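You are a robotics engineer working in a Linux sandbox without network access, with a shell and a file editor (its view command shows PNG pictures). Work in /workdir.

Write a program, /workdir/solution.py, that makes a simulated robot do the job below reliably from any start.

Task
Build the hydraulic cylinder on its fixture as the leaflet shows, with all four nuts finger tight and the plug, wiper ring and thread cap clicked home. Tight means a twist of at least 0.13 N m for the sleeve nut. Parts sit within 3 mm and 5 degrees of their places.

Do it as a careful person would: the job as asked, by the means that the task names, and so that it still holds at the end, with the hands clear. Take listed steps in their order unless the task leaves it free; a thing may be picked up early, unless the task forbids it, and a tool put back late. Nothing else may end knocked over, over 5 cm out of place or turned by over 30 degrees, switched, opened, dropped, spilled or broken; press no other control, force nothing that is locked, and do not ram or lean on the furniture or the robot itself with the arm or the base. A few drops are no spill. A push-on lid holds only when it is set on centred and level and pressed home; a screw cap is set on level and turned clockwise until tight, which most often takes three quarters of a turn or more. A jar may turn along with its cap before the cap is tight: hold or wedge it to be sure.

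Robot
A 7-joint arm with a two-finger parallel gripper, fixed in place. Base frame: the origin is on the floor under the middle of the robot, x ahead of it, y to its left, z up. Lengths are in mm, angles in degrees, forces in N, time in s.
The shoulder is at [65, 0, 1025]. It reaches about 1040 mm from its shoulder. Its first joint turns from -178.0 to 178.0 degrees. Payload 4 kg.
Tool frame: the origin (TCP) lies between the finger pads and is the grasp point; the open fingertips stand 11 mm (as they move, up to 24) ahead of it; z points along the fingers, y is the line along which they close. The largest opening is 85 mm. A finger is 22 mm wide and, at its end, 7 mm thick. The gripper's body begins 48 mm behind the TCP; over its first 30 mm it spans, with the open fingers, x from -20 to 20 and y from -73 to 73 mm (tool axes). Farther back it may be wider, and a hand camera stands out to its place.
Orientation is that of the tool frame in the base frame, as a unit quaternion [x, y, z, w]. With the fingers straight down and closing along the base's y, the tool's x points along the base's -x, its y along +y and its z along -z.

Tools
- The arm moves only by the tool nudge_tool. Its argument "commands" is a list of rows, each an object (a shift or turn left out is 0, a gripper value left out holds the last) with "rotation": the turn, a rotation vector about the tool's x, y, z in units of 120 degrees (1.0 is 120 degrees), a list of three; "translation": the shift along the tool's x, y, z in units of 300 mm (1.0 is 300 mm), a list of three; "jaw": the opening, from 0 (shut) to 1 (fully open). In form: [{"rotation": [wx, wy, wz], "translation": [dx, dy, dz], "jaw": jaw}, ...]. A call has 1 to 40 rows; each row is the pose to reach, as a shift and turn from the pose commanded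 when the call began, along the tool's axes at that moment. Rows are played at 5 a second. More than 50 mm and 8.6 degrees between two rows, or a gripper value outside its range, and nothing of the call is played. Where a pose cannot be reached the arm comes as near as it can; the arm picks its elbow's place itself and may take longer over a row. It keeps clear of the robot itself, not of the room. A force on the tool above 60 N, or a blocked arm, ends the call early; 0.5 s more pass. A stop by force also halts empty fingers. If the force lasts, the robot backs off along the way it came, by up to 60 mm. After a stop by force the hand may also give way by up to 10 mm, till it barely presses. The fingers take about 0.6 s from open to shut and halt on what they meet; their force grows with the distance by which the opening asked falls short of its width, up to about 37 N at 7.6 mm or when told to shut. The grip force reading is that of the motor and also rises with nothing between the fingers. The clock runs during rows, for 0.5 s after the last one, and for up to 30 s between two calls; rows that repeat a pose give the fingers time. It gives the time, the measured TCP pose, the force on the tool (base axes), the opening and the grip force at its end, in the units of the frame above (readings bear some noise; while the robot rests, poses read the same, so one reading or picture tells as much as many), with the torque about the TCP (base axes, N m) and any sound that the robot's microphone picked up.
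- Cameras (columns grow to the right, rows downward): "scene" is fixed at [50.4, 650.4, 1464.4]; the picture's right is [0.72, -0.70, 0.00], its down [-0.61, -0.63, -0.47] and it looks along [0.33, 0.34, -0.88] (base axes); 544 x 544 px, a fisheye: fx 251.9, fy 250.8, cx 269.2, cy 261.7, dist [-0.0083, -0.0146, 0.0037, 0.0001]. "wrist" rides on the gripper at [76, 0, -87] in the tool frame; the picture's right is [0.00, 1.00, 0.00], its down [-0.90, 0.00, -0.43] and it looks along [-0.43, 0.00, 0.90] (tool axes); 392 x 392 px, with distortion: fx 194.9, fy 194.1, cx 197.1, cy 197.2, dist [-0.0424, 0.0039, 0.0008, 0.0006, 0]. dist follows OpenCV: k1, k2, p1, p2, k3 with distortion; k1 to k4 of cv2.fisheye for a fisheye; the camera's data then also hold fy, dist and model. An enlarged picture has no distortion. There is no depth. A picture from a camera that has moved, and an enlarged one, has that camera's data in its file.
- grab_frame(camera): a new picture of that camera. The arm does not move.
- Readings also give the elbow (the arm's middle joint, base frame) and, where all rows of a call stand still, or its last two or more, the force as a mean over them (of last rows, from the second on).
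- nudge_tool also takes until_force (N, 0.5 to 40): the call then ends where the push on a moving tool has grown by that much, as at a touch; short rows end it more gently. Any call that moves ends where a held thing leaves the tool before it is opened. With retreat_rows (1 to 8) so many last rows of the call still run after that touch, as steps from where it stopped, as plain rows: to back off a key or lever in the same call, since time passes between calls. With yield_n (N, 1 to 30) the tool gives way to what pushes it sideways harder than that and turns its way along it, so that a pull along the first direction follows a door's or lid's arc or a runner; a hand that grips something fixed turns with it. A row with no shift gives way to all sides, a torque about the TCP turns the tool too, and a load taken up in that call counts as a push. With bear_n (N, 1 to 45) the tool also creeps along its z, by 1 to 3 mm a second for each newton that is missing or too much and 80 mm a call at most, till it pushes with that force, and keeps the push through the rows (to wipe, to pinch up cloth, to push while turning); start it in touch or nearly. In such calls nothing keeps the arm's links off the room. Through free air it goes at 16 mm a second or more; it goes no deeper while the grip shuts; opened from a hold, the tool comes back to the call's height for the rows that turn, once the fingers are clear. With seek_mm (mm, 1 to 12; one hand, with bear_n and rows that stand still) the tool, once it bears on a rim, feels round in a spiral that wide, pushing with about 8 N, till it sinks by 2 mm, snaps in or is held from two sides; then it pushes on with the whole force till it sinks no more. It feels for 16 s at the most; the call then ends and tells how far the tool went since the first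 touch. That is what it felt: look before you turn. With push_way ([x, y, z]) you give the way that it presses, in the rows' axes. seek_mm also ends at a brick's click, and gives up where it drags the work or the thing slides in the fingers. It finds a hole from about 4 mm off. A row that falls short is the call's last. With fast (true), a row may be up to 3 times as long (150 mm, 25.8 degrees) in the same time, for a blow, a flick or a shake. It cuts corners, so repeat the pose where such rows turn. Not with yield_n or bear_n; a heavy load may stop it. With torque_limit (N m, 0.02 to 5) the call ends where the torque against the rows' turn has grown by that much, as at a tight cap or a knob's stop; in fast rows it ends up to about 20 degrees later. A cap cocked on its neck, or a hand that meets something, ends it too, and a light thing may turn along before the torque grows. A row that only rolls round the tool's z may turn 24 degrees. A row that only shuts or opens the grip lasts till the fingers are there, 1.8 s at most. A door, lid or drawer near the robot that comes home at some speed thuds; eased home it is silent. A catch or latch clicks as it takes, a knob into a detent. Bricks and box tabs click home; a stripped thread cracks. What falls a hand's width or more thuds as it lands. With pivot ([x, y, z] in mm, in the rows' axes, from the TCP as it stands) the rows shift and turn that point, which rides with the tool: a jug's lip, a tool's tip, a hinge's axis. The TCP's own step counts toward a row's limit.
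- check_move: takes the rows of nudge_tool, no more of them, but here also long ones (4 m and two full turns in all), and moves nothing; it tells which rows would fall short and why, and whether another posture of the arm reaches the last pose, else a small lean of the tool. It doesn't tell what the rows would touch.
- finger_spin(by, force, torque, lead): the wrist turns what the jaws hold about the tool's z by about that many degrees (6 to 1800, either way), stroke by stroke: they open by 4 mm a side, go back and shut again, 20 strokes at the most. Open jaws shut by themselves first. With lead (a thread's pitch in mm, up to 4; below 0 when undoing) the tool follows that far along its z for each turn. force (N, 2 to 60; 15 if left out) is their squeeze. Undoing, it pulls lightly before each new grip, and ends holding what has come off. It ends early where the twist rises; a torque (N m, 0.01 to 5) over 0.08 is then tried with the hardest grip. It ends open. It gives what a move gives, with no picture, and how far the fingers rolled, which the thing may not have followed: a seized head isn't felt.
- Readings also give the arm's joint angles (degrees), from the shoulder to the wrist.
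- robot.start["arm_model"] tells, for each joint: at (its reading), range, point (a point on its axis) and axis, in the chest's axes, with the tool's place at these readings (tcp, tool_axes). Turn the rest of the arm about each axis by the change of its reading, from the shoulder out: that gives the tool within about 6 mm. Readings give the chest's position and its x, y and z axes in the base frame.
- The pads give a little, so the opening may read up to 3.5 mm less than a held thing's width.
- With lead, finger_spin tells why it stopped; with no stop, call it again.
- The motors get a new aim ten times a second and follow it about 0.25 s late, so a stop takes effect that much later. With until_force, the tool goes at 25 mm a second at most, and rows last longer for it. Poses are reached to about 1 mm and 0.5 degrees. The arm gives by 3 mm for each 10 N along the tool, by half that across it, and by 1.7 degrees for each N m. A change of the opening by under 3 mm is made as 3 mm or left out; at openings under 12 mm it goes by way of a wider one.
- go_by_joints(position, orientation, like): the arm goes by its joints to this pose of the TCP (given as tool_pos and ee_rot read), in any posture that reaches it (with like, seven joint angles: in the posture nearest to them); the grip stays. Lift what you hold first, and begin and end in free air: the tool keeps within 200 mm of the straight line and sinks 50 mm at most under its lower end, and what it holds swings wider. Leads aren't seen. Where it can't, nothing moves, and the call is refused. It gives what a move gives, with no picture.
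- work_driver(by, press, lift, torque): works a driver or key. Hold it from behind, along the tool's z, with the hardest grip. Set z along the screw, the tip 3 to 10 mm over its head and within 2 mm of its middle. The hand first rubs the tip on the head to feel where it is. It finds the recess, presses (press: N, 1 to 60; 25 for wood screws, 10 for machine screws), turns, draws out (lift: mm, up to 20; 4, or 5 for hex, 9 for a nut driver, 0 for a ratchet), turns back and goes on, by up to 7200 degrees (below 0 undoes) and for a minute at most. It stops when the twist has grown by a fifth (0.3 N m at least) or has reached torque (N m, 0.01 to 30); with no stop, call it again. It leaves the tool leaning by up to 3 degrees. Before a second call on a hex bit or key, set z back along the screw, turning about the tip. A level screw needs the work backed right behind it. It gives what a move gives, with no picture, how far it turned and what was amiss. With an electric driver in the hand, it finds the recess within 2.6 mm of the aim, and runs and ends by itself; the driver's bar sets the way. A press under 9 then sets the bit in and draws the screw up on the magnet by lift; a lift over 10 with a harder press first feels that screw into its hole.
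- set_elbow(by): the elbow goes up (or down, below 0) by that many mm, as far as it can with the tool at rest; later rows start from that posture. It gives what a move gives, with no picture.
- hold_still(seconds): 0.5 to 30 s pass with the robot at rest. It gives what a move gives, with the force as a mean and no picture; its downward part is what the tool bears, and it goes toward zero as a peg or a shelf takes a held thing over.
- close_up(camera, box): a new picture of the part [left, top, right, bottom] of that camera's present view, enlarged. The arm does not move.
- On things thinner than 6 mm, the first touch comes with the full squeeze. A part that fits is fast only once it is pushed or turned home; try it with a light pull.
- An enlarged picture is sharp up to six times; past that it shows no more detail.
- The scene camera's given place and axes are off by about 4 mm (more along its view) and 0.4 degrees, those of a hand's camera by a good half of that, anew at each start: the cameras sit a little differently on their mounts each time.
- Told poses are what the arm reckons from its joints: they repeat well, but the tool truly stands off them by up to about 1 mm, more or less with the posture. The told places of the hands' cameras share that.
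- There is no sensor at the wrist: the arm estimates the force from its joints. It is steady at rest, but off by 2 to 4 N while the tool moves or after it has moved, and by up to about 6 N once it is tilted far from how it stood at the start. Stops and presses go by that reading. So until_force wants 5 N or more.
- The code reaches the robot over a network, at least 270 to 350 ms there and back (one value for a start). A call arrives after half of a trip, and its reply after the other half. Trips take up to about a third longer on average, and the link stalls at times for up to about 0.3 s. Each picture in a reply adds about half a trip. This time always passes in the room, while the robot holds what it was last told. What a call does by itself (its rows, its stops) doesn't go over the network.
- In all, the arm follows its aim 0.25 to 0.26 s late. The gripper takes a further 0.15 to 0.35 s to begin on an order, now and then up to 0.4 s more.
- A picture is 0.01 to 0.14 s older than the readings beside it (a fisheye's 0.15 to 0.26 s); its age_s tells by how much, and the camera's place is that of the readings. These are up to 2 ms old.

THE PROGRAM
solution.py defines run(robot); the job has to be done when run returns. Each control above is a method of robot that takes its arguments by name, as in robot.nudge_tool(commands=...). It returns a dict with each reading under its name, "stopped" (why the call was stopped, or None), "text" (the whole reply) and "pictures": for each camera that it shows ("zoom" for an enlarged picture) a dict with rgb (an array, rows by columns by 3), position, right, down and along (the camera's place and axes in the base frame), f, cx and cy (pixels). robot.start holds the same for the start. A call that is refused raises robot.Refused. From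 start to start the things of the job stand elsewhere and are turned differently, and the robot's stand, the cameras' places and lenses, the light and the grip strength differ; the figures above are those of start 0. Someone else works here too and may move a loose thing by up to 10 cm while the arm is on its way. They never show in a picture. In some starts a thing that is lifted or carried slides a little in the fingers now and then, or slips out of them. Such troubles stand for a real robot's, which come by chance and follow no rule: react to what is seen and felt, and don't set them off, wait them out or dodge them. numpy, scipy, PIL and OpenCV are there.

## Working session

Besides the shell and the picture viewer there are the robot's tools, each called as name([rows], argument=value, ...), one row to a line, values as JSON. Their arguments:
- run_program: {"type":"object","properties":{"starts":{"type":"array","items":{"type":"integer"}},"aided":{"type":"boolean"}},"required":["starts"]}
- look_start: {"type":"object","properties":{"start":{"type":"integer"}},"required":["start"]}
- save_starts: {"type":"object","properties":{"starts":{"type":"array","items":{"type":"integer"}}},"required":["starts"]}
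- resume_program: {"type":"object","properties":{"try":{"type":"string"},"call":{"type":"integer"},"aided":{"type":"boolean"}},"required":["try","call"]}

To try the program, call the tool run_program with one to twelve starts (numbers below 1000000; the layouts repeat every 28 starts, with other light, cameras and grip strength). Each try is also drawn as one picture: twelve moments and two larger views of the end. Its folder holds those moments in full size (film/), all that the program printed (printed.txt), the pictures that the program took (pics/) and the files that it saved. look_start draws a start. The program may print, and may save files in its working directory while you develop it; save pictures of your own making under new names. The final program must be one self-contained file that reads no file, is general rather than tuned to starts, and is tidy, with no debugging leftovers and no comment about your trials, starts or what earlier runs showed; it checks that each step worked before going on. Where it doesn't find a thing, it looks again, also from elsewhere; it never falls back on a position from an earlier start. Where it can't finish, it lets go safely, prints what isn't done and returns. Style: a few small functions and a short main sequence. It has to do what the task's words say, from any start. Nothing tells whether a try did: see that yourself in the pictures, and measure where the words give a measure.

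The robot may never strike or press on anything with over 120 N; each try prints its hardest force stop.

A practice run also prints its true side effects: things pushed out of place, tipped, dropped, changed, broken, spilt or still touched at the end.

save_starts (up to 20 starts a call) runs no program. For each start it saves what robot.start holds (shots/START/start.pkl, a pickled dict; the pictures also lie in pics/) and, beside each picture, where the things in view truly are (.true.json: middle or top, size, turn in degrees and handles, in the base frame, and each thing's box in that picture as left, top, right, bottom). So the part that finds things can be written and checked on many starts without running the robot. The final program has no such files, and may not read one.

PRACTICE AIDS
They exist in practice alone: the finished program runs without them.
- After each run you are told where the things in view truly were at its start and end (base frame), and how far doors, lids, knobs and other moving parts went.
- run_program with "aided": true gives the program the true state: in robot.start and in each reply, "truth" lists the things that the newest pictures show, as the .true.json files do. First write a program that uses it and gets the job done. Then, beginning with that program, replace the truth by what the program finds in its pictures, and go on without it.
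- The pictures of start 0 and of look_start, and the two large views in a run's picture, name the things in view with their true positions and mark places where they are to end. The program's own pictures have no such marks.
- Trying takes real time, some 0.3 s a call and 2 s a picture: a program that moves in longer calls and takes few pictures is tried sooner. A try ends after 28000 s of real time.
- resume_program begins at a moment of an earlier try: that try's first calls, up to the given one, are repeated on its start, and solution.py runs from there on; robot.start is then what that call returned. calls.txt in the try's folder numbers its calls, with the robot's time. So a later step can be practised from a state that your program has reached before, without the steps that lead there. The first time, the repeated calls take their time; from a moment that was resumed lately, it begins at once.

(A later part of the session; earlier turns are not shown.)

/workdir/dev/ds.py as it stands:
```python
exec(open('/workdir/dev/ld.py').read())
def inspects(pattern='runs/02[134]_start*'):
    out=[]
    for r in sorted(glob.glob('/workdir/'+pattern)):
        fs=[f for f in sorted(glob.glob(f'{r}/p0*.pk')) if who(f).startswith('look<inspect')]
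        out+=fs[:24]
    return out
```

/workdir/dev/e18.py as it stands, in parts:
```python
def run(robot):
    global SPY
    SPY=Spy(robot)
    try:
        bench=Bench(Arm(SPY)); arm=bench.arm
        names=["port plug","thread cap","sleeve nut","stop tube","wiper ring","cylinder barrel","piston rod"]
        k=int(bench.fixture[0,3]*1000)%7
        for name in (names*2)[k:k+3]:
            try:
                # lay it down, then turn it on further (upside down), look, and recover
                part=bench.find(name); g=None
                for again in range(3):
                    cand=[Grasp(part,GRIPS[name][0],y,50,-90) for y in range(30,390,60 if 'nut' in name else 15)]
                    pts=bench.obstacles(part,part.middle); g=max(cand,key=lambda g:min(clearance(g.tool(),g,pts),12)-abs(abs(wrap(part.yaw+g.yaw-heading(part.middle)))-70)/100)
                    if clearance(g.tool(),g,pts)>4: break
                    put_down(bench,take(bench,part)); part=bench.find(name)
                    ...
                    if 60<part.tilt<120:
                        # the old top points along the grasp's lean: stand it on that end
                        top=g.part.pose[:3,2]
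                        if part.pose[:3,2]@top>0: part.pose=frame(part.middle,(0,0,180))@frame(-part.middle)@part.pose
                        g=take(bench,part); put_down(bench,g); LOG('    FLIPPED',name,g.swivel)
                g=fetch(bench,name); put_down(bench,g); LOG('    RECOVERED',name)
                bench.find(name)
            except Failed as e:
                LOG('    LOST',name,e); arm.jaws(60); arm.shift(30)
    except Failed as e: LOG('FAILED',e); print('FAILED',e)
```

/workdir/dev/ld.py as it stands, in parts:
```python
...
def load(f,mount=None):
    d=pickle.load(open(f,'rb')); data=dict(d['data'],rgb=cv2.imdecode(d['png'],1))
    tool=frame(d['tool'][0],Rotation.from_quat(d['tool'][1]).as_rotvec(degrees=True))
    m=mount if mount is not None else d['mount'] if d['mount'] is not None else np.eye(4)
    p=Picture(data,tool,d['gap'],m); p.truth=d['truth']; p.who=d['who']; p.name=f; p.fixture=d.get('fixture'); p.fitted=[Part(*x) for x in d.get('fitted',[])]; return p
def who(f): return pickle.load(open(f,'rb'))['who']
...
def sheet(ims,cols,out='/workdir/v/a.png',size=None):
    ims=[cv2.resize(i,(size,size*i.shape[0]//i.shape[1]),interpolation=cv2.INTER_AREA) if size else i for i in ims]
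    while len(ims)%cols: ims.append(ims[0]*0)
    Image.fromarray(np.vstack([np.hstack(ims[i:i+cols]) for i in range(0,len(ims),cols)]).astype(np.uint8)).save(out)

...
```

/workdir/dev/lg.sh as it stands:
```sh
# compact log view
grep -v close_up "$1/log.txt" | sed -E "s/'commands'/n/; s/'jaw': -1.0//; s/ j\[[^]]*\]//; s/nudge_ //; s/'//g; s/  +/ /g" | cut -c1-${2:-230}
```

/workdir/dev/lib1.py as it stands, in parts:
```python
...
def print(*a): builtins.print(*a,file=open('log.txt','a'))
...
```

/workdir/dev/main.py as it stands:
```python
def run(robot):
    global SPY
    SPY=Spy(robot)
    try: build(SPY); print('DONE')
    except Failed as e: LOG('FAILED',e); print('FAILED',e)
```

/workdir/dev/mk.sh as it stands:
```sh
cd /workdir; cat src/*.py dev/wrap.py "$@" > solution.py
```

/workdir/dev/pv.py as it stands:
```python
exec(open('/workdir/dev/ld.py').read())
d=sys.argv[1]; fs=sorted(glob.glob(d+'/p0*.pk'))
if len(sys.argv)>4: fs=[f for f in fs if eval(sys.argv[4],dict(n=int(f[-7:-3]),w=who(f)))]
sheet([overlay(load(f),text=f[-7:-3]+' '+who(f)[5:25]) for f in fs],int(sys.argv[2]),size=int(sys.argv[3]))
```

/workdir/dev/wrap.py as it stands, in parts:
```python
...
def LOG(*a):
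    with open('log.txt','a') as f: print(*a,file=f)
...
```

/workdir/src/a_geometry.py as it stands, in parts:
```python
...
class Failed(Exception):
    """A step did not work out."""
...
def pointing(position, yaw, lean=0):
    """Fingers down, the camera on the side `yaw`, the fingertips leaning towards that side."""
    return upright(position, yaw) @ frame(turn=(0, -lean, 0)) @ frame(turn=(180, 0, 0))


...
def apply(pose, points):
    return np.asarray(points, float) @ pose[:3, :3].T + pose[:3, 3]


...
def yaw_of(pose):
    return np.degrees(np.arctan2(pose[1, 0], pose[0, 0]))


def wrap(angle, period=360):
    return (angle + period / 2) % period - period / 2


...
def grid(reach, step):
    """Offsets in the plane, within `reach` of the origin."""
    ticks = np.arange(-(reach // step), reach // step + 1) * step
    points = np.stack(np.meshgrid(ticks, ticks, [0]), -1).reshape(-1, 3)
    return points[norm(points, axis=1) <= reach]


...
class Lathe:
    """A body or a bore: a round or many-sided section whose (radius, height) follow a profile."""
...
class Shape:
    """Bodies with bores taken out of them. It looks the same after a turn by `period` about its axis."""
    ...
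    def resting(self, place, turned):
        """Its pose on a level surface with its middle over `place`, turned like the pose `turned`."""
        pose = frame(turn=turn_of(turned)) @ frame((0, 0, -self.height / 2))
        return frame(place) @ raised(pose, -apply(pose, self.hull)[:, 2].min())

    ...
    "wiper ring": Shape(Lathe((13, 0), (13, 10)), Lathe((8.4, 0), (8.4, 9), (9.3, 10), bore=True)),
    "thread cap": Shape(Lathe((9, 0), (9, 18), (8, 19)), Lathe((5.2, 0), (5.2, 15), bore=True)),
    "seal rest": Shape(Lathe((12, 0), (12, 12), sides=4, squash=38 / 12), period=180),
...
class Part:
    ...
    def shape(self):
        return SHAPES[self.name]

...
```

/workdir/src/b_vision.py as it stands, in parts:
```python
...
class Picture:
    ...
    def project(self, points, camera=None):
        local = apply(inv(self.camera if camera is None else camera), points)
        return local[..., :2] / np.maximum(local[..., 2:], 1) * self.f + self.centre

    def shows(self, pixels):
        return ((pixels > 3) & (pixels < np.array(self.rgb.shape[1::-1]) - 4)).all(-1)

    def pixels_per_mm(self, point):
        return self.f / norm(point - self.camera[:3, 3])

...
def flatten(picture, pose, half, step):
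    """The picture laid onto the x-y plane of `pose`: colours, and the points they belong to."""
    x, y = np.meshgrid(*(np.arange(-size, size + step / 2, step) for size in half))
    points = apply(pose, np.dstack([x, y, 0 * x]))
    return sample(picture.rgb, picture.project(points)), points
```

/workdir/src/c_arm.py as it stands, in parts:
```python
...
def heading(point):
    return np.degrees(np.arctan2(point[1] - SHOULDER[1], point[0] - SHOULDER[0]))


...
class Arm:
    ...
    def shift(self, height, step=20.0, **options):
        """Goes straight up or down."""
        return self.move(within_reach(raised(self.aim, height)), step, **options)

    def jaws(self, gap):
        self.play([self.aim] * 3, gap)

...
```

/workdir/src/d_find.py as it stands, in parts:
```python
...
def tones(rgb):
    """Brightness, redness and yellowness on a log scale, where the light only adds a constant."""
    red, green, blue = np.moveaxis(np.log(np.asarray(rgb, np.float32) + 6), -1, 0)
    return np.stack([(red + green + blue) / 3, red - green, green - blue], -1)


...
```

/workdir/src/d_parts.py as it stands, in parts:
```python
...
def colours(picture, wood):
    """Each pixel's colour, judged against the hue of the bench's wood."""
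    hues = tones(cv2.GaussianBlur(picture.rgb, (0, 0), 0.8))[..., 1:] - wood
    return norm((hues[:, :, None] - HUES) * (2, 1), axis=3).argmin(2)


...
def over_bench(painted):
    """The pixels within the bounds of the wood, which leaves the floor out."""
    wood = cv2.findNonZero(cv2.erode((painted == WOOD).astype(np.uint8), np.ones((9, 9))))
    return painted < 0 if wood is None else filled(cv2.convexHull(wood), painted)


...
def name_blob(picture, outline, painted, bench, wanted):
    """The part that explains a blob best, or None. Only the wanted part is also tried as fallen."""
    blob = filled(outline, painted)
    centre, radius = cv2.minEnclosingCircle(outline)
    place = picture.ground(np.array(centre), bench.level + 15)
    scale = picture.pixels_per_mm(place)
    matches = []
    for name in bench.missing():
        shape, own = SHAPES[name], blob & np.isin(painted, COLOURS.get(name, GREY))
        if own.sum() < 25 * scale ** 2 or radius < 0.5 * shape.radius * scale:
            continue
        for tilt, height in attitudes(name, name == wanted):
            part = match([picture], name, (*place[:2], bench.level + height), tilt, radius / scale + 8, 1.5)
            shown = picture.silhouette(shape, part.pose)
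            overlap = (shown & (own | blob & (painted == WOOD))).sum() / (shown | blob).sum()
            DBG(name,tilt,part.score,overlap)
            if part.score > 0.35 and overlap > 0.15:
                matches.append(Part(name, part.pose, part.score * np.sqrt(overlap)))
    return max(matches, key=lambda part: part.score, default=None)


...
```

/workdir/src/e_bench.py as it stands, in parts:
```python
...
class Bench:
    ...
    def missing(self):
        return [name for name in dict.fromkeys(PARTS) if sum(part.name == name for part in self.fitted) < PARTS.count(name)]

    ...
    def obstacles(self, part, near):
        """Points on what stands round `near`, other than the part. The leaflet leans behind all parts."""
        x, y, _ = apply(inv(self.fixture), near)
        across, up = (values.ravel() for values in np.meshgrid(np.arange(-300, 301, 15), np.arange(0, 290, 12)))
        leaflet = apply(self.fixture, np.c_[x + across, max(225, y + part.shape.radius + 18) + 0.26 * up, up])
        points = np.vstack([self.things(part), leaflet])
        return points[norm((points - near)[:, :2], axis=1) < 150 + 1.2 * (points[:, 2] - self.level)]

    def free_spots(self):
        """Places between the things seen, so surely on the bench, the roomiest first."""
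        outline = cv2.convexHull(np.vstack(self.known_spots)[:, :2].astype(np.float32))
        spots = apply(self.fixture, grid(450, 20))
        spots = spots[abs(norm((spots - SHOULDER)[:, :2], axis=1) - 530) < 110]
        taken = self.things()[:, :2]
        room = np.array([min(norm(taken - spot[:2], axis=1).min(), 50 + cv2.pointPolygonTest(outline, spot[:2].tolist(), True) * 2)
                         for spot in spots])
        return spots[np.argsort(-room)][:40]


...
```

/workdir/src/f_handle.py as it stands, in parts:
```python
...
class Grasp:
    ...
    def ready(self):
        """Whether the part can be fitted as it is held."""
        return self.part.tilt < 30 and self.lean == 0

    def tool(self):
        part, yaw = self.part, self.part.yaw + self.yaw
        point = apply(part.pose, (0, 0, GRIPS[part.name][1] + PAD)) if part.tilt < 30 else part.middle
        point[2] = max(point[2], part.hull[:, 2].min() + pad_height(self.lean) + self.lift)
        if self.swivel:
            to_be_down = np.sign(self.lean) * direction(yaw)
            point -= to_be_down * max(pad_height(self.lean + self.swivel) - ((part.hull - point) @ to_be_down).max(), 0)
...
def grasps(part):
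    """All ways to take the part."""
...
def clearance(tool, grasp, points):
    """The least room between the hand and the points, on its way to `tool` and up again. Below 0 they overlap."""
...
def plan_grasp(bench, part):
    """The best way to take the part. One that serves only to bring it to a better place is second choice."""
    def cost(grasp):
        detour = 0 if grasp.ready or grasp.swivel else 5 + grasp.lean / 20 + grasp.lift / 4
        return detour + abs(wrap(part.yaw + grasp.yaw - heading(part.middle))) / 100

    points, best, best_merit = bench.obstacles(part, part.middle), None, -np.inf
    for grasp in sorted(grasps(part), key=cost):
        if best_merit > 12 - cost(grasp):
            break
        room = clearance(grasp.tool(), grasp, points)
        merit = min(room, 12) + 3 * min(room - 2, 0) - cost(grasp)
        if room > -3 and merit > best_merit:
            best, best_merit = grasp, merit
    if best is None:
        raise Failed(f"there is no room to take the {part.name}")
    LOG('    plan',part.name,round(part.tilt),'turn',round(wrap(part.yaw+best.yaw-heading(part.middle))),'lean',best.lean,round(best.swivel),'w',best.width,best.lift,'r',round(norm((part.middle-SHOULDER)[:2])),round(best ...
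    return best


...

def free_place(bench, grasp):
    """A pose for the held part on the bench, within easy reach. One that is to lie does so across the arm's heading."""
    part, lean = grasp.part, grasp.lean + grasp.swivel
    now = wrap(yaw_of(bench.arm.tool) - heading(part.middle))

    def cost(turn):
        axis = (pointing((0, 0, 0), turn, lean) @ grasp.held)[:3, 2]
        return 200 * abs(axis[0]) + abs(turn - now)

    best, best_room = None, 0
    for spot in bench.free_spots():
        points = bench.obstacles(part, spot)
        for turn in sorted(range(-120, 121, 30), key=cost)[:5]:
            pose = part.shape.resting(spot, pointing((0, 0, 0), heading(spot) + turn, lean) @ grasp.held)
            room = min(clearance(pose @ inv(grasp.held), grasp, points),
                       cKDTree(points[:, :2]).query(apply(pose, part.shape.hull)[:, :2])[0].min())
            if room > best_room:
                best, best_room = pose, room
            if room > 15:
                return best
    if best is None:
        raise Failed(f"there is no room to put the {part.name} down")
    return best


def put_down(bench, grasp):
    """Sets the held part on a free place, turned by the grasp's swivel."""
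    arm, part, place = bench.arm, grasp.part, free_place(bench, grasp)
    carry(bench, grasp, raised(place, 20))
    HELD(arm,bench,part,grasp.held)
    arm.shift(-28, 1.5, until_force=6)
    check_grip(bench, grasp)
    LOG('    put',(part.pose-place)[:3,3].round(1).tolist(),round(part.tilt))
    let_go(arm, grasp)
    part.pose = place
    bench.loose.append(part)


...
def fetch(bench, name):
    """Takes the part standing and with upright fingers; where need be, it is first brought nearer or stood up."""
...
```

```bash
cd /workdir; export OMP_NUM_THREADS=1 OPENBLAS_NUM_THREADS=1; cat > dev/t11.py <<'EOF'
exec(open('/workdir/dev/ds.py').read())
ims=[]
for r in sorted(glob.glob('runs/025_*')):
    fs=sorted(glob.glob(r+'/p0*.pk')); f=fs[-1]; p=load(f)
    q=load([g for g in fs if who(g).startswith('look<search')][-1]); q.camera=q.told
    rgb,points=flatten(q,p.fixture,(250,150),5); wood=np.median(tones(rgb[q.shows(q.project(points))]),0)[1:]
    painted=colours(p,wood); pal=np.array([(120,90,50),(200,200,200),(255,0,0),(255,255,0),(0,0,255)],np.uint8)
    a=pal[painted]; a[~over_bench(painted)]//=3
    ims+=[p.rgb.astype(np.uint8),a]
sheet(ims,4,size=300)
EOF
python3 dev/t11.py
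```

```text
(no output)
```

View /workdir/v/a.png

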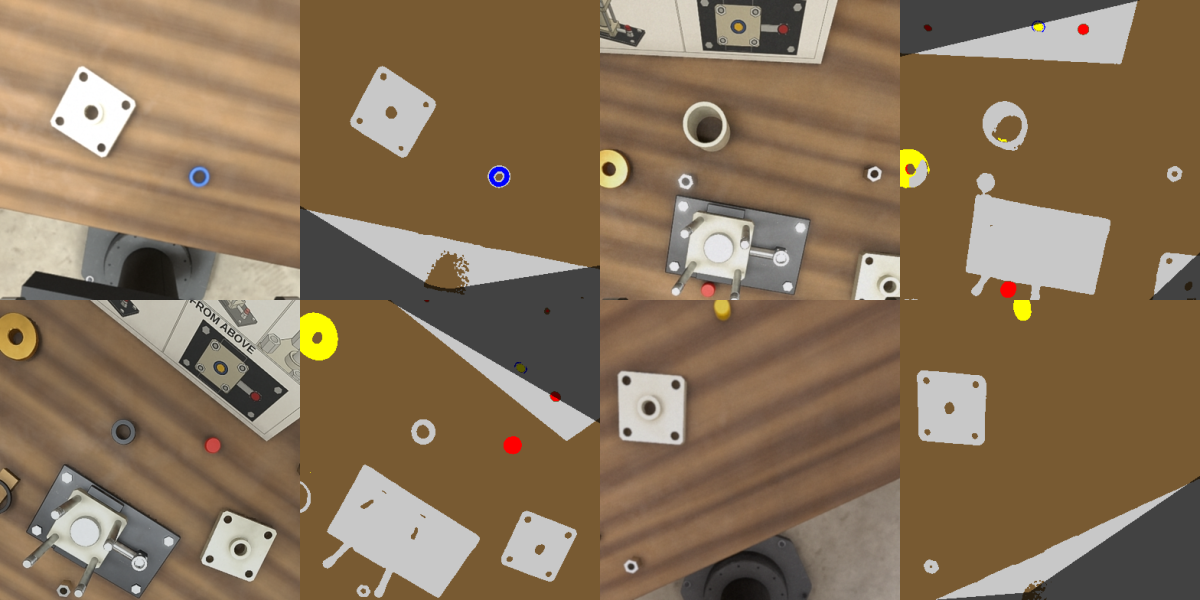

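```bash
cd /workdir; export OMP_NUM_THREADS=1 OPENBLAS_NUM_THREADS=1; python3 - <<'EOF'
s=open('src/d_parts.py').read()
s=s.replace('''    scale = picture.pixels_per_mm(place)
    matches = []
    for name in bench.missing():
''','''    scale = picture.pixels_per_mm(place)
    matches = []
    for name in bench.missing() if radius < 110 * scale else ():
''')
open('src/d_parts.py','w').write(s)
s=open('dev/main.py').read()
s+="    except Exception: LOG('FAILED CRASH',_tb.format_exc()); print('CRASH')\n"
open('dev/main.py','w').write(s)
s=open('dev/e18.py').read()
s+="    except Exception: LOG('FAILED CRASH',_tb.format_exc()); print('CRASH')\n"
open('dev/e18.py','w').write(s)
EOF
sh dev/mk.sh dev/aid.py dev/e18.py; python3 -c "import solution"
```

```text
(no output)
```

run_program(starts=[49], aided=true)

```text
start 49: the program ran to its end; ended at 651 s after 287 calls; force stops 0; side effects: none; picture: runs/026_start49/film.png
truly, at the start (base frame, mm): cylinder barrel middle [389.0, 493.0, 775.0], turned 68.0 degrees; piston rod middle [644.0, 434.0, 808.0], turned 88.0 degrees; stop tube middle [359.0, 314.0, 751.0], turned -148.0 degrees; gland bush middle [436.0, 737.0, 749.0], turned 32.0 degrees; head cap middle [418.0, 151.0, 754.0], turned -20.0 degrees; sleeve nut middle [325.0, 387.0, 750.0], turned 126.0 degrees; sleeve nut middle [469.0, 525.0, 750.0], turned -20.0 degrees; sleeve nut middle [667.0, 50.0, 750.0], turned -2.0 degrees; sleeve nut middle [611.0, 371.0, 750.0], turned 23.0 degrees; wiper ring middle [369.0, 2.0, 745.0], turned -166.0 degrees; port plug middle [580.0, 261.0, 750.0], turned 28.0 degrees; thread cap middle [601.0, 220.0, 749.0], turned 94.0 degrees
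truly, at the end (base frame, mm): cylinder barrel middle [389.0, 493.0, 775.0], turned 68.0 degrees; piston rod middle [558.0, 65.0, 754.0], turned 84.0 degrees; stop tube middle [359.0, 314.0, 751.0], turned -148.0 degrees; gland bush middle [436.0, 737.0, 749.0], turned 32.0 degrees; head cap middle [418.0, 151.0, 754.0], turned -20.0 degrees; sleeve nut middle [325.0, 387.0, 750.0], turned 126.0 degrees; sleeve nut middle [667.0, 50.0, 750.0], turned -2.0 degrees; sleeve nut middle [611.0, 371.0, 750.0], turned 23.0 degrees; wiper ring middle [369.0, 2.0, 745.0], turned -166.0 degrees; port plug middle [651.0, 150.0, 750.0], turned -5.0 degrees; thread cap middle [546.0, 268.0, 749.0], turned 16.0 degrees; cylinder leaflet middle [798.0, 331.0, 873.0], turned -85.0 degrees; seal rest middle [474.0, 597.0, 746.0], turned -80.0 degrees
```

```bash
cd /workdir; grep -E "^    |FAILED|REFUSED" runs/026_start49/log.txt | cut -c1-200
```

```text
    FIX [510.07, 410.04, 739.58] -90.01 [-0.5, 0.55, -4.32] [0.08, -0.13, 0.13]
    measured piston rod [(0, 0.82), (96, 0.25)] true (0, [0.2, 0.0, -0.4]) at [-24.0, 134.0, 68.0]
    sight piston rod [0.0, 0.4, -0.0] 0.77
    LOST piston rod the piston rod slipped out
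    measured port plug [(0, 0.8), (90, 0.26), (180, 0.23)] true (0, [0.2, 0.1, 0.1]) at [149.0, 70.0, 11.0]
    sight port plug [-0.1, -0.1, -0.0] 0.7
    HELD port plug [-0.2, -0.4, 0.6] tilt 90 90
    put [0.1, -0.0, 0.1] 90
    LAID port plug
    measured port plug [(0, 0.19), (90, 0.74), (180, 0.3)] true (90, [0.6, -0.2, -1.0]) at [260.0, 139.0, 9.0]
    plan port plug 90 turn -90 lean -40 90 w 18.8 0 r 607 11.1
    sight port plug [-0.4, -1.4, -0.0] 0.49
    HELD port plug [-1.0, 0.5, 0.6] tilt 175 0
    put [-0.2, 0.3, 2.3] 0
    FLIPPED port plug 90.00041615510439
    measured port plug [(0, 0.42), (90, 0.27), (180, 0.68)] true (180, [0.6, -0.2, -0.9]) at [259.0, 141.0, 11.0]
    plan port plug 180 turn -33 lean 50 -90 w 18.8 0 r 610 11.7
    sight port plug [-0.6, -0.2, -0.0] 0.74
    HELD port plug [1.0, 0.0, 1.2] tilt 90 90
    put [0.1, 0.5, 0.5] 90
    FALSE port plug 0 0.26
    measured port plug [(0, 0.18), (90, 0.72), (180, 0.25)] true (90, [0.5, 0.5, -0.0]) at [259.0, 143.0, 9.0]
    plan port plug 90 turn -90 lean -40 90 w 18.8 0 r 613 11.1
    sight port plug [0.1, 0.9, 0.0] 0.68
    HELD port plug [-0.3, 0.7, -0.0] tilt 1 1
    put [-0.8, 1.1, -0.2] 1
    FALSE port plug 90 0.2
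    FALSE port plug 90 0.22
    measured port plug [(0, 0.69), (90, 0.22), (180, 0.22)] true (0, [0.3, 0.3, 0.1]) at [259.0, 139.0, 11.0]
    plan port plug 0 turn 1 lean 0 0 w 18.8 0 r 608 12.0
    sight port plug [-0.3, 0.2, 0.0] 0.58
    HELD port plug [-0.2, -0.0, 0.5] tilt 0 0
    put [0.6, 0.2, 0.2] 0
    RECOVERED port plug
    FALSE port plug 90 0.2
    measured port plug [(0, 0.74), (90, 0.27), (180, 0.22)] true (0, [-0.4, 0.2, 0.1]) at [260.0, 141.0, 10.0]
    measured thread cap [(0, 0.82), (90, 0.31), (180, 0.37)] true (0, [-0.0, 0.3, 0.1]) at [190.0, 91.0, 10.0]
    sight thread cap [-0.2, -0.0, 0.0] 0.76
    HELD thread cap [-0.2, 1.7, 1.2] tilt 90 90
    put [-0.2, -0.5, 0.4] 90
    LAID thread cap
    measured thread cap [(0, 0.49), (90, 0.7), (180, 0.41)] true (90, [-0.3, 0.7, -0.4]) at [181.0, 98.0, 9.0]
    plan thread cap 90 turn -1 lean 0 0 w 19.0 0 r 594 7.0
    sight thread cap [0.0, -0.1, 0.0] 0.54
    HELD thread cap [-0.2, 0.0, -0.8] tilt 90 90
    put [0.3, 0.7, -0.4] 90
    FLIPPED thread cap 0
    measured thread cap [(0, 0.31), (90, 0.58), (180, 0.31)] true (90, [0.2, 0.3, -0.4]) at [199.0, 62.0, 9.0]
    plan thread cap 90 turn -1 lean 0 0 w 19.0 0 r 554 7.0
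    sight thread cap [0.1, -0.0, 0.0] 0.54
    HELD thread cap [-0.3, 0.2, 0.0] tilt 90 90
    put [0.1, 0.3, -0.1] 90
    measured thread cap [(0, 0.47), (90, 0.77), (180, 0.46)] true (90, [0.2, 0.2, -0.4]) at [200.0, 60.0, 9.0]
    plan thread cap 90 turn -1 lean 0 0 w 19.0 0 r 552 7.0
    sight thread cap [-0.1, -0.1, 0.0] 0.76
    HELD thread cap [-0.5, -0.1, -0.6] tilt 90 90
    put [0.2, 0.6, -0.2] 90
    measured thread cap [(0, 0.35), (90, 0.74), (180, 0.37)] true (90, [-0.5, 0.3, -0.4]) at [200.0, 60.0, 9.0]
    plan thread cap 90 turn -1 lean 0 0 w 19.0 0 r 552 7.0
    sight thread cap [-0.3, -0.3, 0.0] 0.71
    HELD thread cap [0.0, 0.3, -0.3] tilt 90 90
    put [0.3, 0.1, -0.1] 90
    measured thread cap [(0, 0.22), (90, 0.81), (180, 0.27)] true (90, [-0.3, 0.3, -0.4]) at [200.0, 61.0, 9.0]
    plan thread cap 90 turn 0 lean 0 0 w 19.0 0 r 552 7.0
    sight thread cap [-0.1, -0.3, 0.0] 0.59
    HELD thread cap [-0.3, 0.5, -0.9] tilt 90 90
    put [-0.7, -0.3, 0.0] 90
    measured thread cap [(0, 0.37), (90, 0.73), (180, 0.35)] true (90, [-0.2, 0.0, -0.4]) at [200.0, 60.0, 9.0]
    plan thread cap 90 turn 0 lean 0 0 w 19.0 0 r 551 1.0
    sight thread cap [-0.4, -0.1, 0.0] 0.56
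    HELD thread cap [-0.5, 0.1, 0.3] tilt 90 90
    put [-0.1, 0.4, 0.1] 90
    measured thread cap [(0, 0.33), (90, 0.71), (180, 0.31)] true (90, [0.3, 0.1, -0.4]) at [140.0, 120.0, 9.0]
    plan thread cap 90 turn 1 lean 0 0 w 19.0 0 r 631 7.0
    sight thread cap [-0.3, 0.0, 0.0] 0.73
    HELD thread cap [-0.2, 0.4, -0.3] tilt 90 90
    put [0.3, 0.1, 0.2] 90
    measured thread cap [(0, 0.37), (90, 0.71), (180, 0.38)] true (90, [-0.1, 0.4, -0.4]) at [200.0, 61.0, 9.0]
    plan thread cap 90 turn -1 lean 0 0 w 19.0 0 r 553 7.0
    sight thread cap [-0.1, -0.3, 0.0] 0.61
    HELD thread cap [-0.7, 0.2, 0.9] tilt 90 90
    put [0.6, 0.1, 0.2] 90
    measured thread cap [(0, 0.3), (90, 0.72), (180, 0.29)] true (90, [0.4, 0.4, -0.4]) at [200.0, 60.0, 9.0]
    plan thread cap 90 turn 0 lean 0 0 w 19.0 0 r 552 7.0
    sight thread cap [-0.2, -0.3, 0.0] 0.7
    LOST thread cap the thread cap slipped out
```

```bash
cd /workdir; export OMP_NUM_THREADS=1 OPENBLAS_NUM_THREADS=1; sh dev/lg.sh runs/026_start49 | grep -B7 -A1 "LOST" | cut -c1-220; python3 dev/pv.py runs/026_start49 8 150 "n>150 and ('HELD' in w or 'take' in w) and n<250"
```

```text
36 96.4 travel<take {n: 12, d: [140.4, 83.5, 140.8], jaw: 28.8} p[670.9, 349.5, 911.5] yaw107.3 z[-13.1 41.9] F[0.4, 0.3, 1.5] T[-0.28, -0.03, 0.1] g29.0/0.1 
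 sight piston rod [0.0, 0.4, -0.0] 0.77
38 102.1 take {n: 12, until_force: 12, d: [0.3, 0.0, 97.0], } p[648.4, 420.7, 849.6] yaw107.3 z[-12.9 41.9] F[2.1, 0.7, 0.8] T[-0.29, 0.15, 0.27] g29.0/0.1 
39 104.0 jaws<take {n: 3, d: [0.0, 0.0, 0.0], jaw: 0.0} p[648.5, 420.4, 849.9] yaw107.4 z[-12.9 41.9] F[1.5, 1.0, 1.3] T[-0.35, 0.11, 0.28] g15.8/39.1 [mean force: [1.94, 0.75, 1.19]]
41 106.7 take {n: 6, d: [45.9, 0.1, -38.6], } p[648.3, 420.8, 909.6] yaw107.4 z[-12.9 41.8] F[1.5, 1.8, -3.6] T[-0.22, -0.02, 0.24] g15.8/39.0 
42 112.7 travel<carry<put_down {n: 25, d: [-111.8, -143.4, -289.5], } p[599.2, 98.0, 1010.4] yaw-40.0 z[-18.4 15.4] F[0.6, 2.0, -2.7] T[-0.42, -0.29, 0.26] g15.8/38.9 
43 114.5 travel<carry<put_down {n: 13, d: [106.6, 81.7, 200.5], } p[563.9, 38.0, 1010.1] yaw-75.1 z[-9.9 37.4] F[1.3, 1.9, 0.7] T[-0.34, 0.14, 0.14] g0.0/28.4 stopped in row 6: the held thing left the tool; the commanded
 LOST piston rod the piston rod slipped out
44 116.6 jaws {n: 3, d: [0.0, -0.0, 0.0], jaw: 60.0} p[564.2, 37.6, 1010.5] yaw-75.0 z[-9.8 37.4] F[0.3, 0.7, 1.2] T[-0.23, 0.06, -0.02] g59.7/0.1 [mean force: [0.33, 0.84, 1.18]]
--
 measured thread cap [(0, 0.3), (90, 0.72), (180, 0.29)] true (90, [0.4, 0.4, -0.4]) at [200.0, 60.0, 9.0]
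 plan thread cap 90 turn 0 lean 0 0 w 19.0 0 r 552 7.0
280 637.9 travel<take<fetch {n: 7, d: [-110.7, -0.6, 123.2], jaw: 32.0} p[570.4, 209.8, 821.6] yaw22.4 z[0. 0.] F[1.1, 0.5, 1.6] T[-0.26, -0.01, 0.34] g32.7/0.1 
 sight thread cap [-0.2, -0.3, 0.0] 0.7
282 642.0 take<fetch {n: 8, until_force: 12, d: [-0.2, 0.0, 54.9], } p[570.4, 210.5, 766.9] yaw22.4 z[0.1 0.1] F[1.1, 0.2, 0.8] T[-0.01, 0.11, 0.2] g32.7/0.0 
283 643.8 jaws<take<fetch {n: 3, d: [0.0, -0.0, 0.0], jaw: 0.0} p[570.3, 210.4, 766.8] yaw22.4 z[0.1 0.1] F[1.0, 0.0, 1.0] T[0.03, 0.1, 0.19] g18.8/39.0 [mean force: [0.93, 0.12, 0.77]]
285 646.8 take<fetch {n: 6, d: [0.1, -0.0, -60.0], } p[570.5, 210.4, 826.8] yaw22.4 z[0.1 0.1] F[1.3, -1.0, -2.8] T[0.03, 0.02, 0.19] g0.0/31.5 stopped in row 6: the held thing left the tool; the commanded pose is now th
 LOST thread cap the thread cap slipped out
286 649.0 jaws {n: 3, d: [0.0, 0.0, 0.0], jaw: 60.0} p[570.4, 210.3, 826.9] yaw22.4 z[0.1 0.1] F[1.4, -0.9, -3.0] T[0.02, 0.04, 0.19] g60.1/0.2 [mean force: [1.24, -0.91, -2.87]]
```

View /workdir/v/a.png

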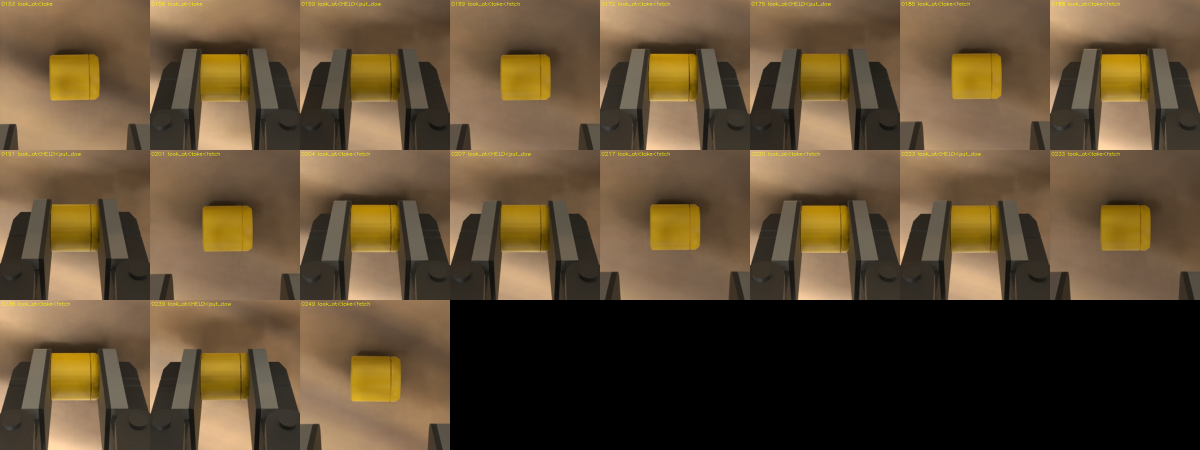

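```bash
cd /workdir; export OMP_NUM_THREADS=1 OPENBLAS_NUM_THREADS=1; python3 - <<'EOF'
s=open('src/a_geometry.py').read()
s=s.replace('Shape(Lathe((9, 0), (9, 18), (8, 19))','Shape(Lathe((9, 0), (9, 15), (9, 18), (8, 19))')
open('src/a_geometry.py','w').write(s)
s=open('src/f_handle.py').read()
s=s.replace('''        return self.part.tilt < 30 and self.lean == 0

''','''        return self.part.tilt < 30 and self.lean == 0

    @property
    def useful(self):
        """Whether it serves for more than bringing the part to a better place."""
        return self.ready or self.swivel != 0

''')
s=s.replace('''    """The best way to take the part. One that serves only to bring it to a better place is second choice."""
    def cost(grasp):
        detour = 0 if grasp.ready or grasp.swivel else 5''','''    """The best way to take the part."""
    def cost(grasp):
        detour = 0 if grasp.useful else 5''')
a=s.index('def free_place'); b=s.index('def put_down')
s=s[:a]+'''def room_to_take(part, points, enough):
    """The room that the best useful grasp has, as far as it is short of `enough`."""
    room = -np.inf
    for grasp in (grasp for grasp in grasps(part) if grasp.useful):
        room = max(room, clearance(grasp.tool(), grasp, points)) if room < enough else room
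    return min(room, enough)


def free_place(bench, grasp):
    """A pose on the bench for the held part, with room to let it go and to take it again."""
    part, lean = grasp.part, grasp.lean + grasp.swivel
    now = wrap(yaw_of(bench.arm.tool) - heading(part.middle))
    best, best_room = None, 0
    for spot in bench.free_spots():
        points = bench.obstacles(part, spot)
        for turn in sorted(range(-120, 121, 30), key=lambda turn: abs(turn - now)):
            pose = part.shape.resting(spot, pointing((0, 0, 0), heading(spot) + turn, lean) @ grasp.held)
            room = min(clearance(pose @ inv(grasp.held), grasp, points),
                       cKDTree(points[:, :2]).query(apply(pose, part.shape.hull)[:, :2])[0].min(), 20)
            if room > best_room:
                room = min(room, max(room_to_take(Part(part.name, pose), points, 20), 1))
            if room > best_room:
                best, best_room = pose, room
            if room == 20:
                return best
    if best is None:
        raise Failed(f"there is no room to put the {part.name} down")
    return best


'''+s[b:]
s=s.replace("part, place = bench.arm, grasp.part, free_place(bench, grasp)\n","part, place = bench.arm, grasp.part, free_place(bench, grasp)\n")
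open('src/f_handle.py','w').write(s)
s=open('src/e_bench.py').read()
s=s.replace("grid(450, 20)","grid(450, 30)").replace("[:40]","[:50]")
open('src/e_bench.py','w').write(s)
s=open('dev/e18.py').read()
s=s.replace("for name in (names*2)[k:k+3]:","for name in (names*2)[k:k+2]:")
s=s.replace("LOG('    LOST',name,e); arm.jaws(60); arm.shift(30)","""LOG('    LOST',name,e); arm.jaws(60); arm.shift(30)
                for _ in range(3):
                    try: g=fetch(bench,name); put_down(bench,g); LOG('    RECOVERED after loss',name); break
                    except Lost as e: LOG('    LOST',name,e)""")
open('dev/e18.py','w').write(s)
EOF
sh dev/mk.sh dev/aid.py dev/e18.py; python3 -c "import solution"
```

```text
(no output)
```

run_program(starts=[49,51,53,54,55,56,57,58], aided=true)

```text
start 49: the program ran to its end; ended at 383 s after 163 calls; force stops 0; side effects: none; picture: runs/027_start49/film.png
truly, at the start (base frame, mm): cylinder barrel middle [389.0, 493.0, 775.0], turned 68.0 degrees; piston rod middle [644.0, 434.0, 808.0], turned 88.0 degrees; stop tube middle [359.0, 314.0, 751.0], turned -148.0 degrees; gland bush middle [436.0, 737.0, 749.0], turned 32.0 degrees; head cap middle [418.0, 151.0, 754.0], turned -20.0 degrees; sleeve nut middle [325.0, 387.0, 750.0], turned 126.0 degrees; sleeve nut middle [469.0, 525.0, 750.0], turned -20.0 degrees; sleeve nut middle [667.0, 50.0, 750.0], turned -2.0 degrees; sleeve nut middle [611.0, 371.0, 750.0], turned 23.0 degrees; wiper ring middle [369.0, 2.0, 745.0], turned -166.0 degrees; port plug middle [580.0, 261.0, 750.0], turned 28.0 degrees; thread cap middle [601.0, 220.0, 749.0], turned 94.0 degrees
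truly, at the end (base frame, mm): cylinder barrel middle [389.0, 493.0, 775.0], turned 68.0 degrees; piston rod middle [644.0, 434.0, 808.0], turned 88.0 degrees; stop tube middle [511.0, 50.0, 751.0], turned 113.0 degrees; gland bush middle [436.0, 737.0, 749.0], turned 32.0 degrees; head cap middle [418.0, 151.0, 754.0], turned -20.0 degrees; sleeve nut middle [601.0, 80.0, 750.0], turned -51.0 degrees; wiper ring middle [369.0, 2.0, 745.0], turned -166.0 degrees; thread cap middle [601.0, 220.0, 749.0], turned 94.0 degrees; cylinder leaflet middle [798.0, 331.0, 873.0], turned -85.0 degrees

start 51: the program ran to its end; ended at 335 s after 145 calls; force stops 0; side effects: none; picture: runs/027_start51/film.png
truly, at the start (base frame, mm): barrel seal middle [168.0, 478.0, 754.0], turned -21.0 degrees; cylinder barrel middle [428.0, 637.0, 775.0], turned 39.0 degrees; piston rod middle [231.0, 750.0, 808.0], turned 132.0 degrees; stop tube middle [110.0, 797.0, 751.0], turned 166.0 degrees; gland bush middle [292.0, 672.0, 749.0], turned 51.0 degrees; head cap middle [511.0, 333.0, 754.0], turned 49.0 degrees; sleeve nut middle [365.0, 603.0, 750.0], turned 101.0 degrees; sleeve nut middle [444.0, 266.0, 750.0], turned 133.0 degrees; sleeve nut middle [283.0, 414.0, 750.0], turned -106.0 degrees; sleeve nut middle [572.0, 472.0, 750.0], turned 139.0 degrees; wiper ring middle [387.0, 316.0, 745.0], turned -172.0 degrees; port plug middle [302.0, 467.0, 750.0], turned -161.0 degrees; thread cap middle [590.0, 298.0, 749.0], turned 158.0 degrees
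truly, at the end (base frame, mm):

start 53: the program ran to its end; ended at 354 s after 153 calls; force stops 0; side effects: none; picture: runs/027_start53/film.png
truly, at the start (base frame, mm): barrel seal middle [428.0, 488.0, 754.0], turned -100.0 degrees; cylinder barrel middle [332.0, 720.0, 775.0], turned 8.0 degrees; piston rod middle [513.0, 555.0, 808.0], turned -131.0 degrees; stop tube middle [590.0, 384.0, 751.0], turned -7.0 degrees; gland bush middle [613.0, 547.0, 749.0], turned -161.0 degrees; head cap middle [547.0, 173.0, 754.0], turned -169.0 degrees; sleeve nut middle [680.0, 158.0, 750.0], turned -15.0 degrees; sleeve nut middle [416.0, 30.0, 750.0], turned -66.0 degrees; sleeve nut middle [363.0, 344.0, 750.0], turned 145.0 degrees; sleeve nut middle [435.0, 148.0, 750.0], turned 12.0 degrees; wiper ring middle [367.0, -15.0, 745.0], turned -40.0 degrees; port plug middle [638.0, 281.0, 750.0], turned 55.0 degrees; thread cap middle [307.0, 315.0, 749.0], turned -154.0 degrees; seal rest middle [428.0, 488.0, 746.0], turned -100.0 degrees
truly, at the end (base frame, mm): barrel seal middle [428.0, 488.0, 754.0], turned -100.0 degrees; cylinder barrel middle [332.0, 720.0, 775.0], turned 8.0 degrees; piston rod middle [513.0, 555.0, 808.0], turned -131.0 degrees; stop tube middle [590.0, 384.0, 751.0], turned -7.0 degrees; gland bush middle [613.0, 547.0, 749.0], turned -161.0 degrees; head cap middle [547.0, 173.0, 754.0], turned -169.0 degrees; sleeve nut middle [340.0, 421.0, 750.0], turned -4.0 degrees; sleeve nut middle [363.0, 344.0, 750.0], turned 145.0 degrees; sleeve nut middle [435.0, 148.0, 750.0], turned 12.0 degrees; wiper ring middle [367.0, -15.0, 745.0], turned -40.0 degrees; thread cap middle [340.0, 571.0, 749.0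], turned 107.0 degrees; seal rest middle [428.0, 488.0, 746.0], turned -100.0 degrees; cylinder leaflet middle [788.0, 428.0, 873.0], turned -93.0 degrees

start 54: the program ran to its end; ended at 258 s after 112 calls; force stops 0; side effects: none; picture: runs/027_start54/film.png
truly, at the start (base frame, mm): barrel seal middle [136.0, 590.0, 754.0], turned -23.0 degrees; cylinder barrel middle [284.0, 746.0, 775.0], turned -167.0 degrees; piston rod middle [151.0, 776.0, 808.0], turned 108.0 degrees; stop tube middle [101.0, 449.0, 751.0], turned 169.0 degrees; gland bush middle [22.0, 678.0, 749.0], turned 24.0 degrees; head cap middle [481.0, 281.0, 754.0], turned -165.0 degrees; sleeve nut middle [290.0, 317.0, 750.0], turned -93.0 degrees; sleeve nut middle [391.0, 362.0, 750.0], turned 164.0 degrees; sleeve nut middle [302.0, 373.0, 750.0], turned -60.0 degrees; sleeve nut middle [272.0, 253.0, 750.0], turned -59.0 degrees; wiper ring middle [459.0, 502.0, 745.0], turned -40.0 degrees; port plug middle [602.0, 353.0, 750.0], turned 84.0 degrees; thread cap middle [616.0, 233.0, 749.0], turned 97.0 degrees; seal rest middle [136.0, 590.0, 746.0], turned -23.0 degrees
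truly, at the end (base frame, mm): barrel seal middle [136.0, 590.0, 754.0], turned -23.0 degrees; cylinder barrel middle [284.0, 746.0, 775.0], turned -167.0 degrees; piston rod middle [151.0, 776.0, 808.0], turned 108.0 degrees; stop tube middle [149.0, 432.0, 751.0], turned 160.0 degrees; gland bush middle [22.0, 678.0, 749.0], turned 24.0 degrees; head cap middle [481.0, 281.0, 754.0], turned -165.0 degrees; sleeve nut middle [290.0, 317.0, 750.0], turned -93.0 degrees; sleeve nut middle [391.0, 362.0, 750.0], turned 164.0 degrees; sleeve nut middle [302.0, 373.0, 750.0], turned -60.0 degrees; sleeve nut middle [272.0, 253.0, 750.0], turned -59.0 degrees; wiper ring middle [234.0, 602.0, 745.0], turned 124.0 degrees; port plug middle [602.0, 353.0, 750.0], turned 84.0 degrees; thread cap middle [616.0, 233.0, 749.0], turned 97.0 degrees; seal rest middle [136.0, 590.0, 746.0], turned -23.0 degrees

start 55: the program ran to its end; ended at 149 s after 61 calls; force stops 0; side effects: none; picture: runs/027_start55/film.png
truly, at the start (base frame, mm): barrel seal middle [588.0, 441.0, 754.0], turned -58.0 degrees; cylinder barrel middle [724.0, 367.0, 775.0], turned -126.0 degrees; piston rod middle [527.0, 547.0, 808.0], turned 73.0 degrees; stop tube middle [639.0, 371.0, 751.0], turned 120.0 degrees; gland bush middle [624.0, 530.0, 749.0], turned -174.0 degrees; head cap middle [644.0, -45.0, 754.0], turned -7.0 degrees; sleeve nut middle [498.0, 169.0, 750.0], turned 115.0 degrees; sleeve nut middle [727.0, -153.0, 750.0], turned -18.0 degrees; sleeve nut middle [585.0, 43.0, 750.0], turned 120.0 degrees; sleeve nut middle [718.0, 166.0, 750.0], turned 175.0 degrees; wiper ring middle [781.0, -101.0, 745.0], turned 20.0 degrees; port plug middle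 [561.0, 1.0, 750.0], turned 33.0 degrees; thread cap middle [494.0, 52.0, 749.0], turned 111.0 degrees
truly, at the end (base frame, mm): barrel seal middle [588.0, 441.0, 754.0], turned -58.0 degrees; cylinder barrel middle [724.0, 367.0, 775.0], turned -126.0 degrees; piston rod middle [527.0, 547.0, 808.0], turned 73.0 degrees; stop tube middle [639.0, 371.0, 751.0], turned 120.0 degrees; gland bush middle [624.0, 530.0, 749.0], turned -174.0 degrees; sleeve nut middle [498.0, 169.0, 750.0], turned 115.0 degrees; sleeve nut middle [718.0, 166.0, 750.0], turned 175.0 degrees; wiper ring middle [781.0, -101.0, 745.0], turned 20.0 degrees; port plug middle [521.0, 360.0, 750.0], turned 38.0 degrees; seal rest middle [588.0, 441.0, 746.0], turned -58.0 degrees
FAILED the arm fell short of a pose

start 56: the program ran to its end; ended at 284 s after 127 calls; force stops 0; side effects: none; picture: runs/027_start56/film.png
truly, at the start (base frame, mm): barrel seal middle [331.0, 515.0, 754.0], turned -65.0 degrees; cylinder barrel middle [332.0, 682.0, 775.0], turned 36.0 degrees; piston rod middle [197.0, 617.0, 808.0], turned 124.0 degrees; stop tube middle [255.0, 545.0, 751.0], turned 169.0 degrees; gland bush middle [372.0, 759.0, 749.0], turned 56.0 degrees; head cap middle [598.0, 244.0, 754.0], turned -108.0 degrees; sleeve nut middle [448.0, 356.0, 750.0], turned 174.0 degrees; sleeve nut middle [507.0, 283.0, 750.0], turned 103.0 degrees; sleeve nut middle [718.0, 238.0, 750.0], turned -11.0 degrees; sleeve nut middle [346.0, 320.0, 750.0], turned 151.0 degrees; wiper ring middle [415.0, 508.0, 745.0], turned -113.0 degrees; port plug middle [736.0, 301.0, 750.0], turned 11.0 degrees; thread cap middle [461.0, 203.0, 749.0], turned 43.0 degrees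; seal rest middle [331.0, 515.0, 746.0], turned -65.0 degrees
truly, at the end (base frame, mm):

start 57: the program ran to its end; ended at 360 s after 158 calls; force stops 0; side effects: none; picture: runs/027_start57/film.png
truly, at the start (base frame, mm): barrel seal middle [302.0, 387.0, 754.0], turned -64.0 degrees; cylinder barrel middle [298.0, 620.0, 775.0], turned 49.0 degrees; piston rod middle [180.0, 656.0, 808.0], turned 162.0 degrees; stop tube middle [411.0, 261.0, 751.0], turned -26.0 degrees; gland bush middle [485.0, 592.0, 749.0], turned 24.0 degrees; head cap middle [617.0, 527.0, 754.0], turned 13.0 degrees; sleeve nut middle [700.0, 251.0, 750.0], turned -61.0 degrees; sleeve nut middle [807.0, 266.0, 750.0], turned -80.0 degrees; sleeve nut middle [422.0, 520.0, 750.0], turned -94.0 degrees; sleeve nut middle [582.0, 187.0, 750.0], turned -148.0 degrees; wiper ring middle [755.0, 376.0, 745.0], turned -150.0 degrees; port plug middle [608.0, 328.0, 750.0], turned -85.0 degrees; thread cap middle [609.0, 238.0, 749.0], turned 151.0 degrees
truly, at the end (base frame, mm): barrel seal middle [302.0, 387.0, 754.0], turned -64.0 degrees; cylinder barrel middle [298.0, 620.0, 775.0], turned 49.0 degrees; piston rod middle [180.0, 656.0, 808.0], turned 162.0 degrees; stop tube middle [411.0, 261.0, 751.0], turned -26.0 degrees; gland bush middle [485.0, 592.0, 749.0], turned 24.0 degrees; head cap middle [617.0, 527.0, 754.0], turned 13.0 degrees; sleeve nut middle [700.0, 251.0, 750.0], turned -61.0 degrees; sleeve nut middle [515.0, 244.0, 749.0], turned 56.0 degrees; sleeve nut middle [422.0, 520.0, 750.0], turned -94.0 degrees; sleeve nut middle [602.0, 206.0, 750.0], turned -159.0 degrees; wiper ring middle [755.0, 376.0, 745.0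], turned -150.0 degrees; port plug middle [608.0, 328.0, 750.0], turned -85.0 degrees; thread cap middle [324.0, 524.0, 749.0], turned 113.0 degrees; cylinder leaflet middle [775.0, 616.0, 873.0], turned -45.0 degrees

start 58: the program ran to its end; ended at 449 s after 185 calls; force stops 0; side effects: none; picture: runs/027_start58/film.png
truly, at the start (base frame, mm): barrel seal middle [223.0, 595.0, 754.0], turned -41.0 degrees; cylinder barrel middle [227.0, 389.0, 775.0], turned -119.0 degrees; piston rod middle [46.0, 696.0, 808.0], turned -25.0 degrees; stop tube middle [378.0, 582.0, 751.0], turned 92.0 degrees; gland bush middle [297.0, 646.0, 749.0], turned -123.0 degrees; head cap middle [447.0, 312.0, 754.0], turned -104.0 degrees; sleeve nut middle [442.0, 574.0, 750.0], turned 48.0 degrees; sleeve nut middle [287.0, 324.0, 750.0], turned 94.0 degrees; sleeve nut middle [467.0, 483.0, 750.0], turned -29.0 degrees; wiper ring middle [518.0, 193.0, 745.0], turned 52.0 degrees; port plug middle [520.0, 450.0, 750.0], turned -17.0 degrees; thread cap middle [529.0, 390.0, 749.0], turned -17.0 degrees; seal rest middle [223.0, 595.0, 746.0], turned -41.0 degrees
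truly, at the end (base frame, mm): barrel seal middle [223.0, 595.0, 754.0], turned -41.0 degrees; cylinder barrel middle [227.0, 389.0, 775.0], turned -119.0 degrees; piston rod middle [127.0, 622.0, 808.0], turned -16.0 degrees; stop tube middle [378.0, 582.0, 751.0], turned 92.0 degrees; gland bush middle [297.0, 646.0, 749.0], turned -123.0 degrees; head cap middle [447.0, 312.0, 754.0], turned -104.0 degrees; sleeve nut middle [442.0, 574.0, 750.0], turned 48.0 degrees; sleeve nut middle [287.0, 324.0, 750.0], turned 94.0 degrees; sleeve nut middle [467.0, 483.0, 750.0], turned -29.0 degrees; port plug middle [170.0, 495.0, 750.0], turned -133.0 degrees; thread cap middle [529.0, 390.0, 749.0], turned -17.0 degrees; seal rest middle [223.0, 595.0, 746.0], turned -41.0 degrees; cylinder leaflet middle [513.0, 688.0, 873.0], turned -43.0 degrees
```

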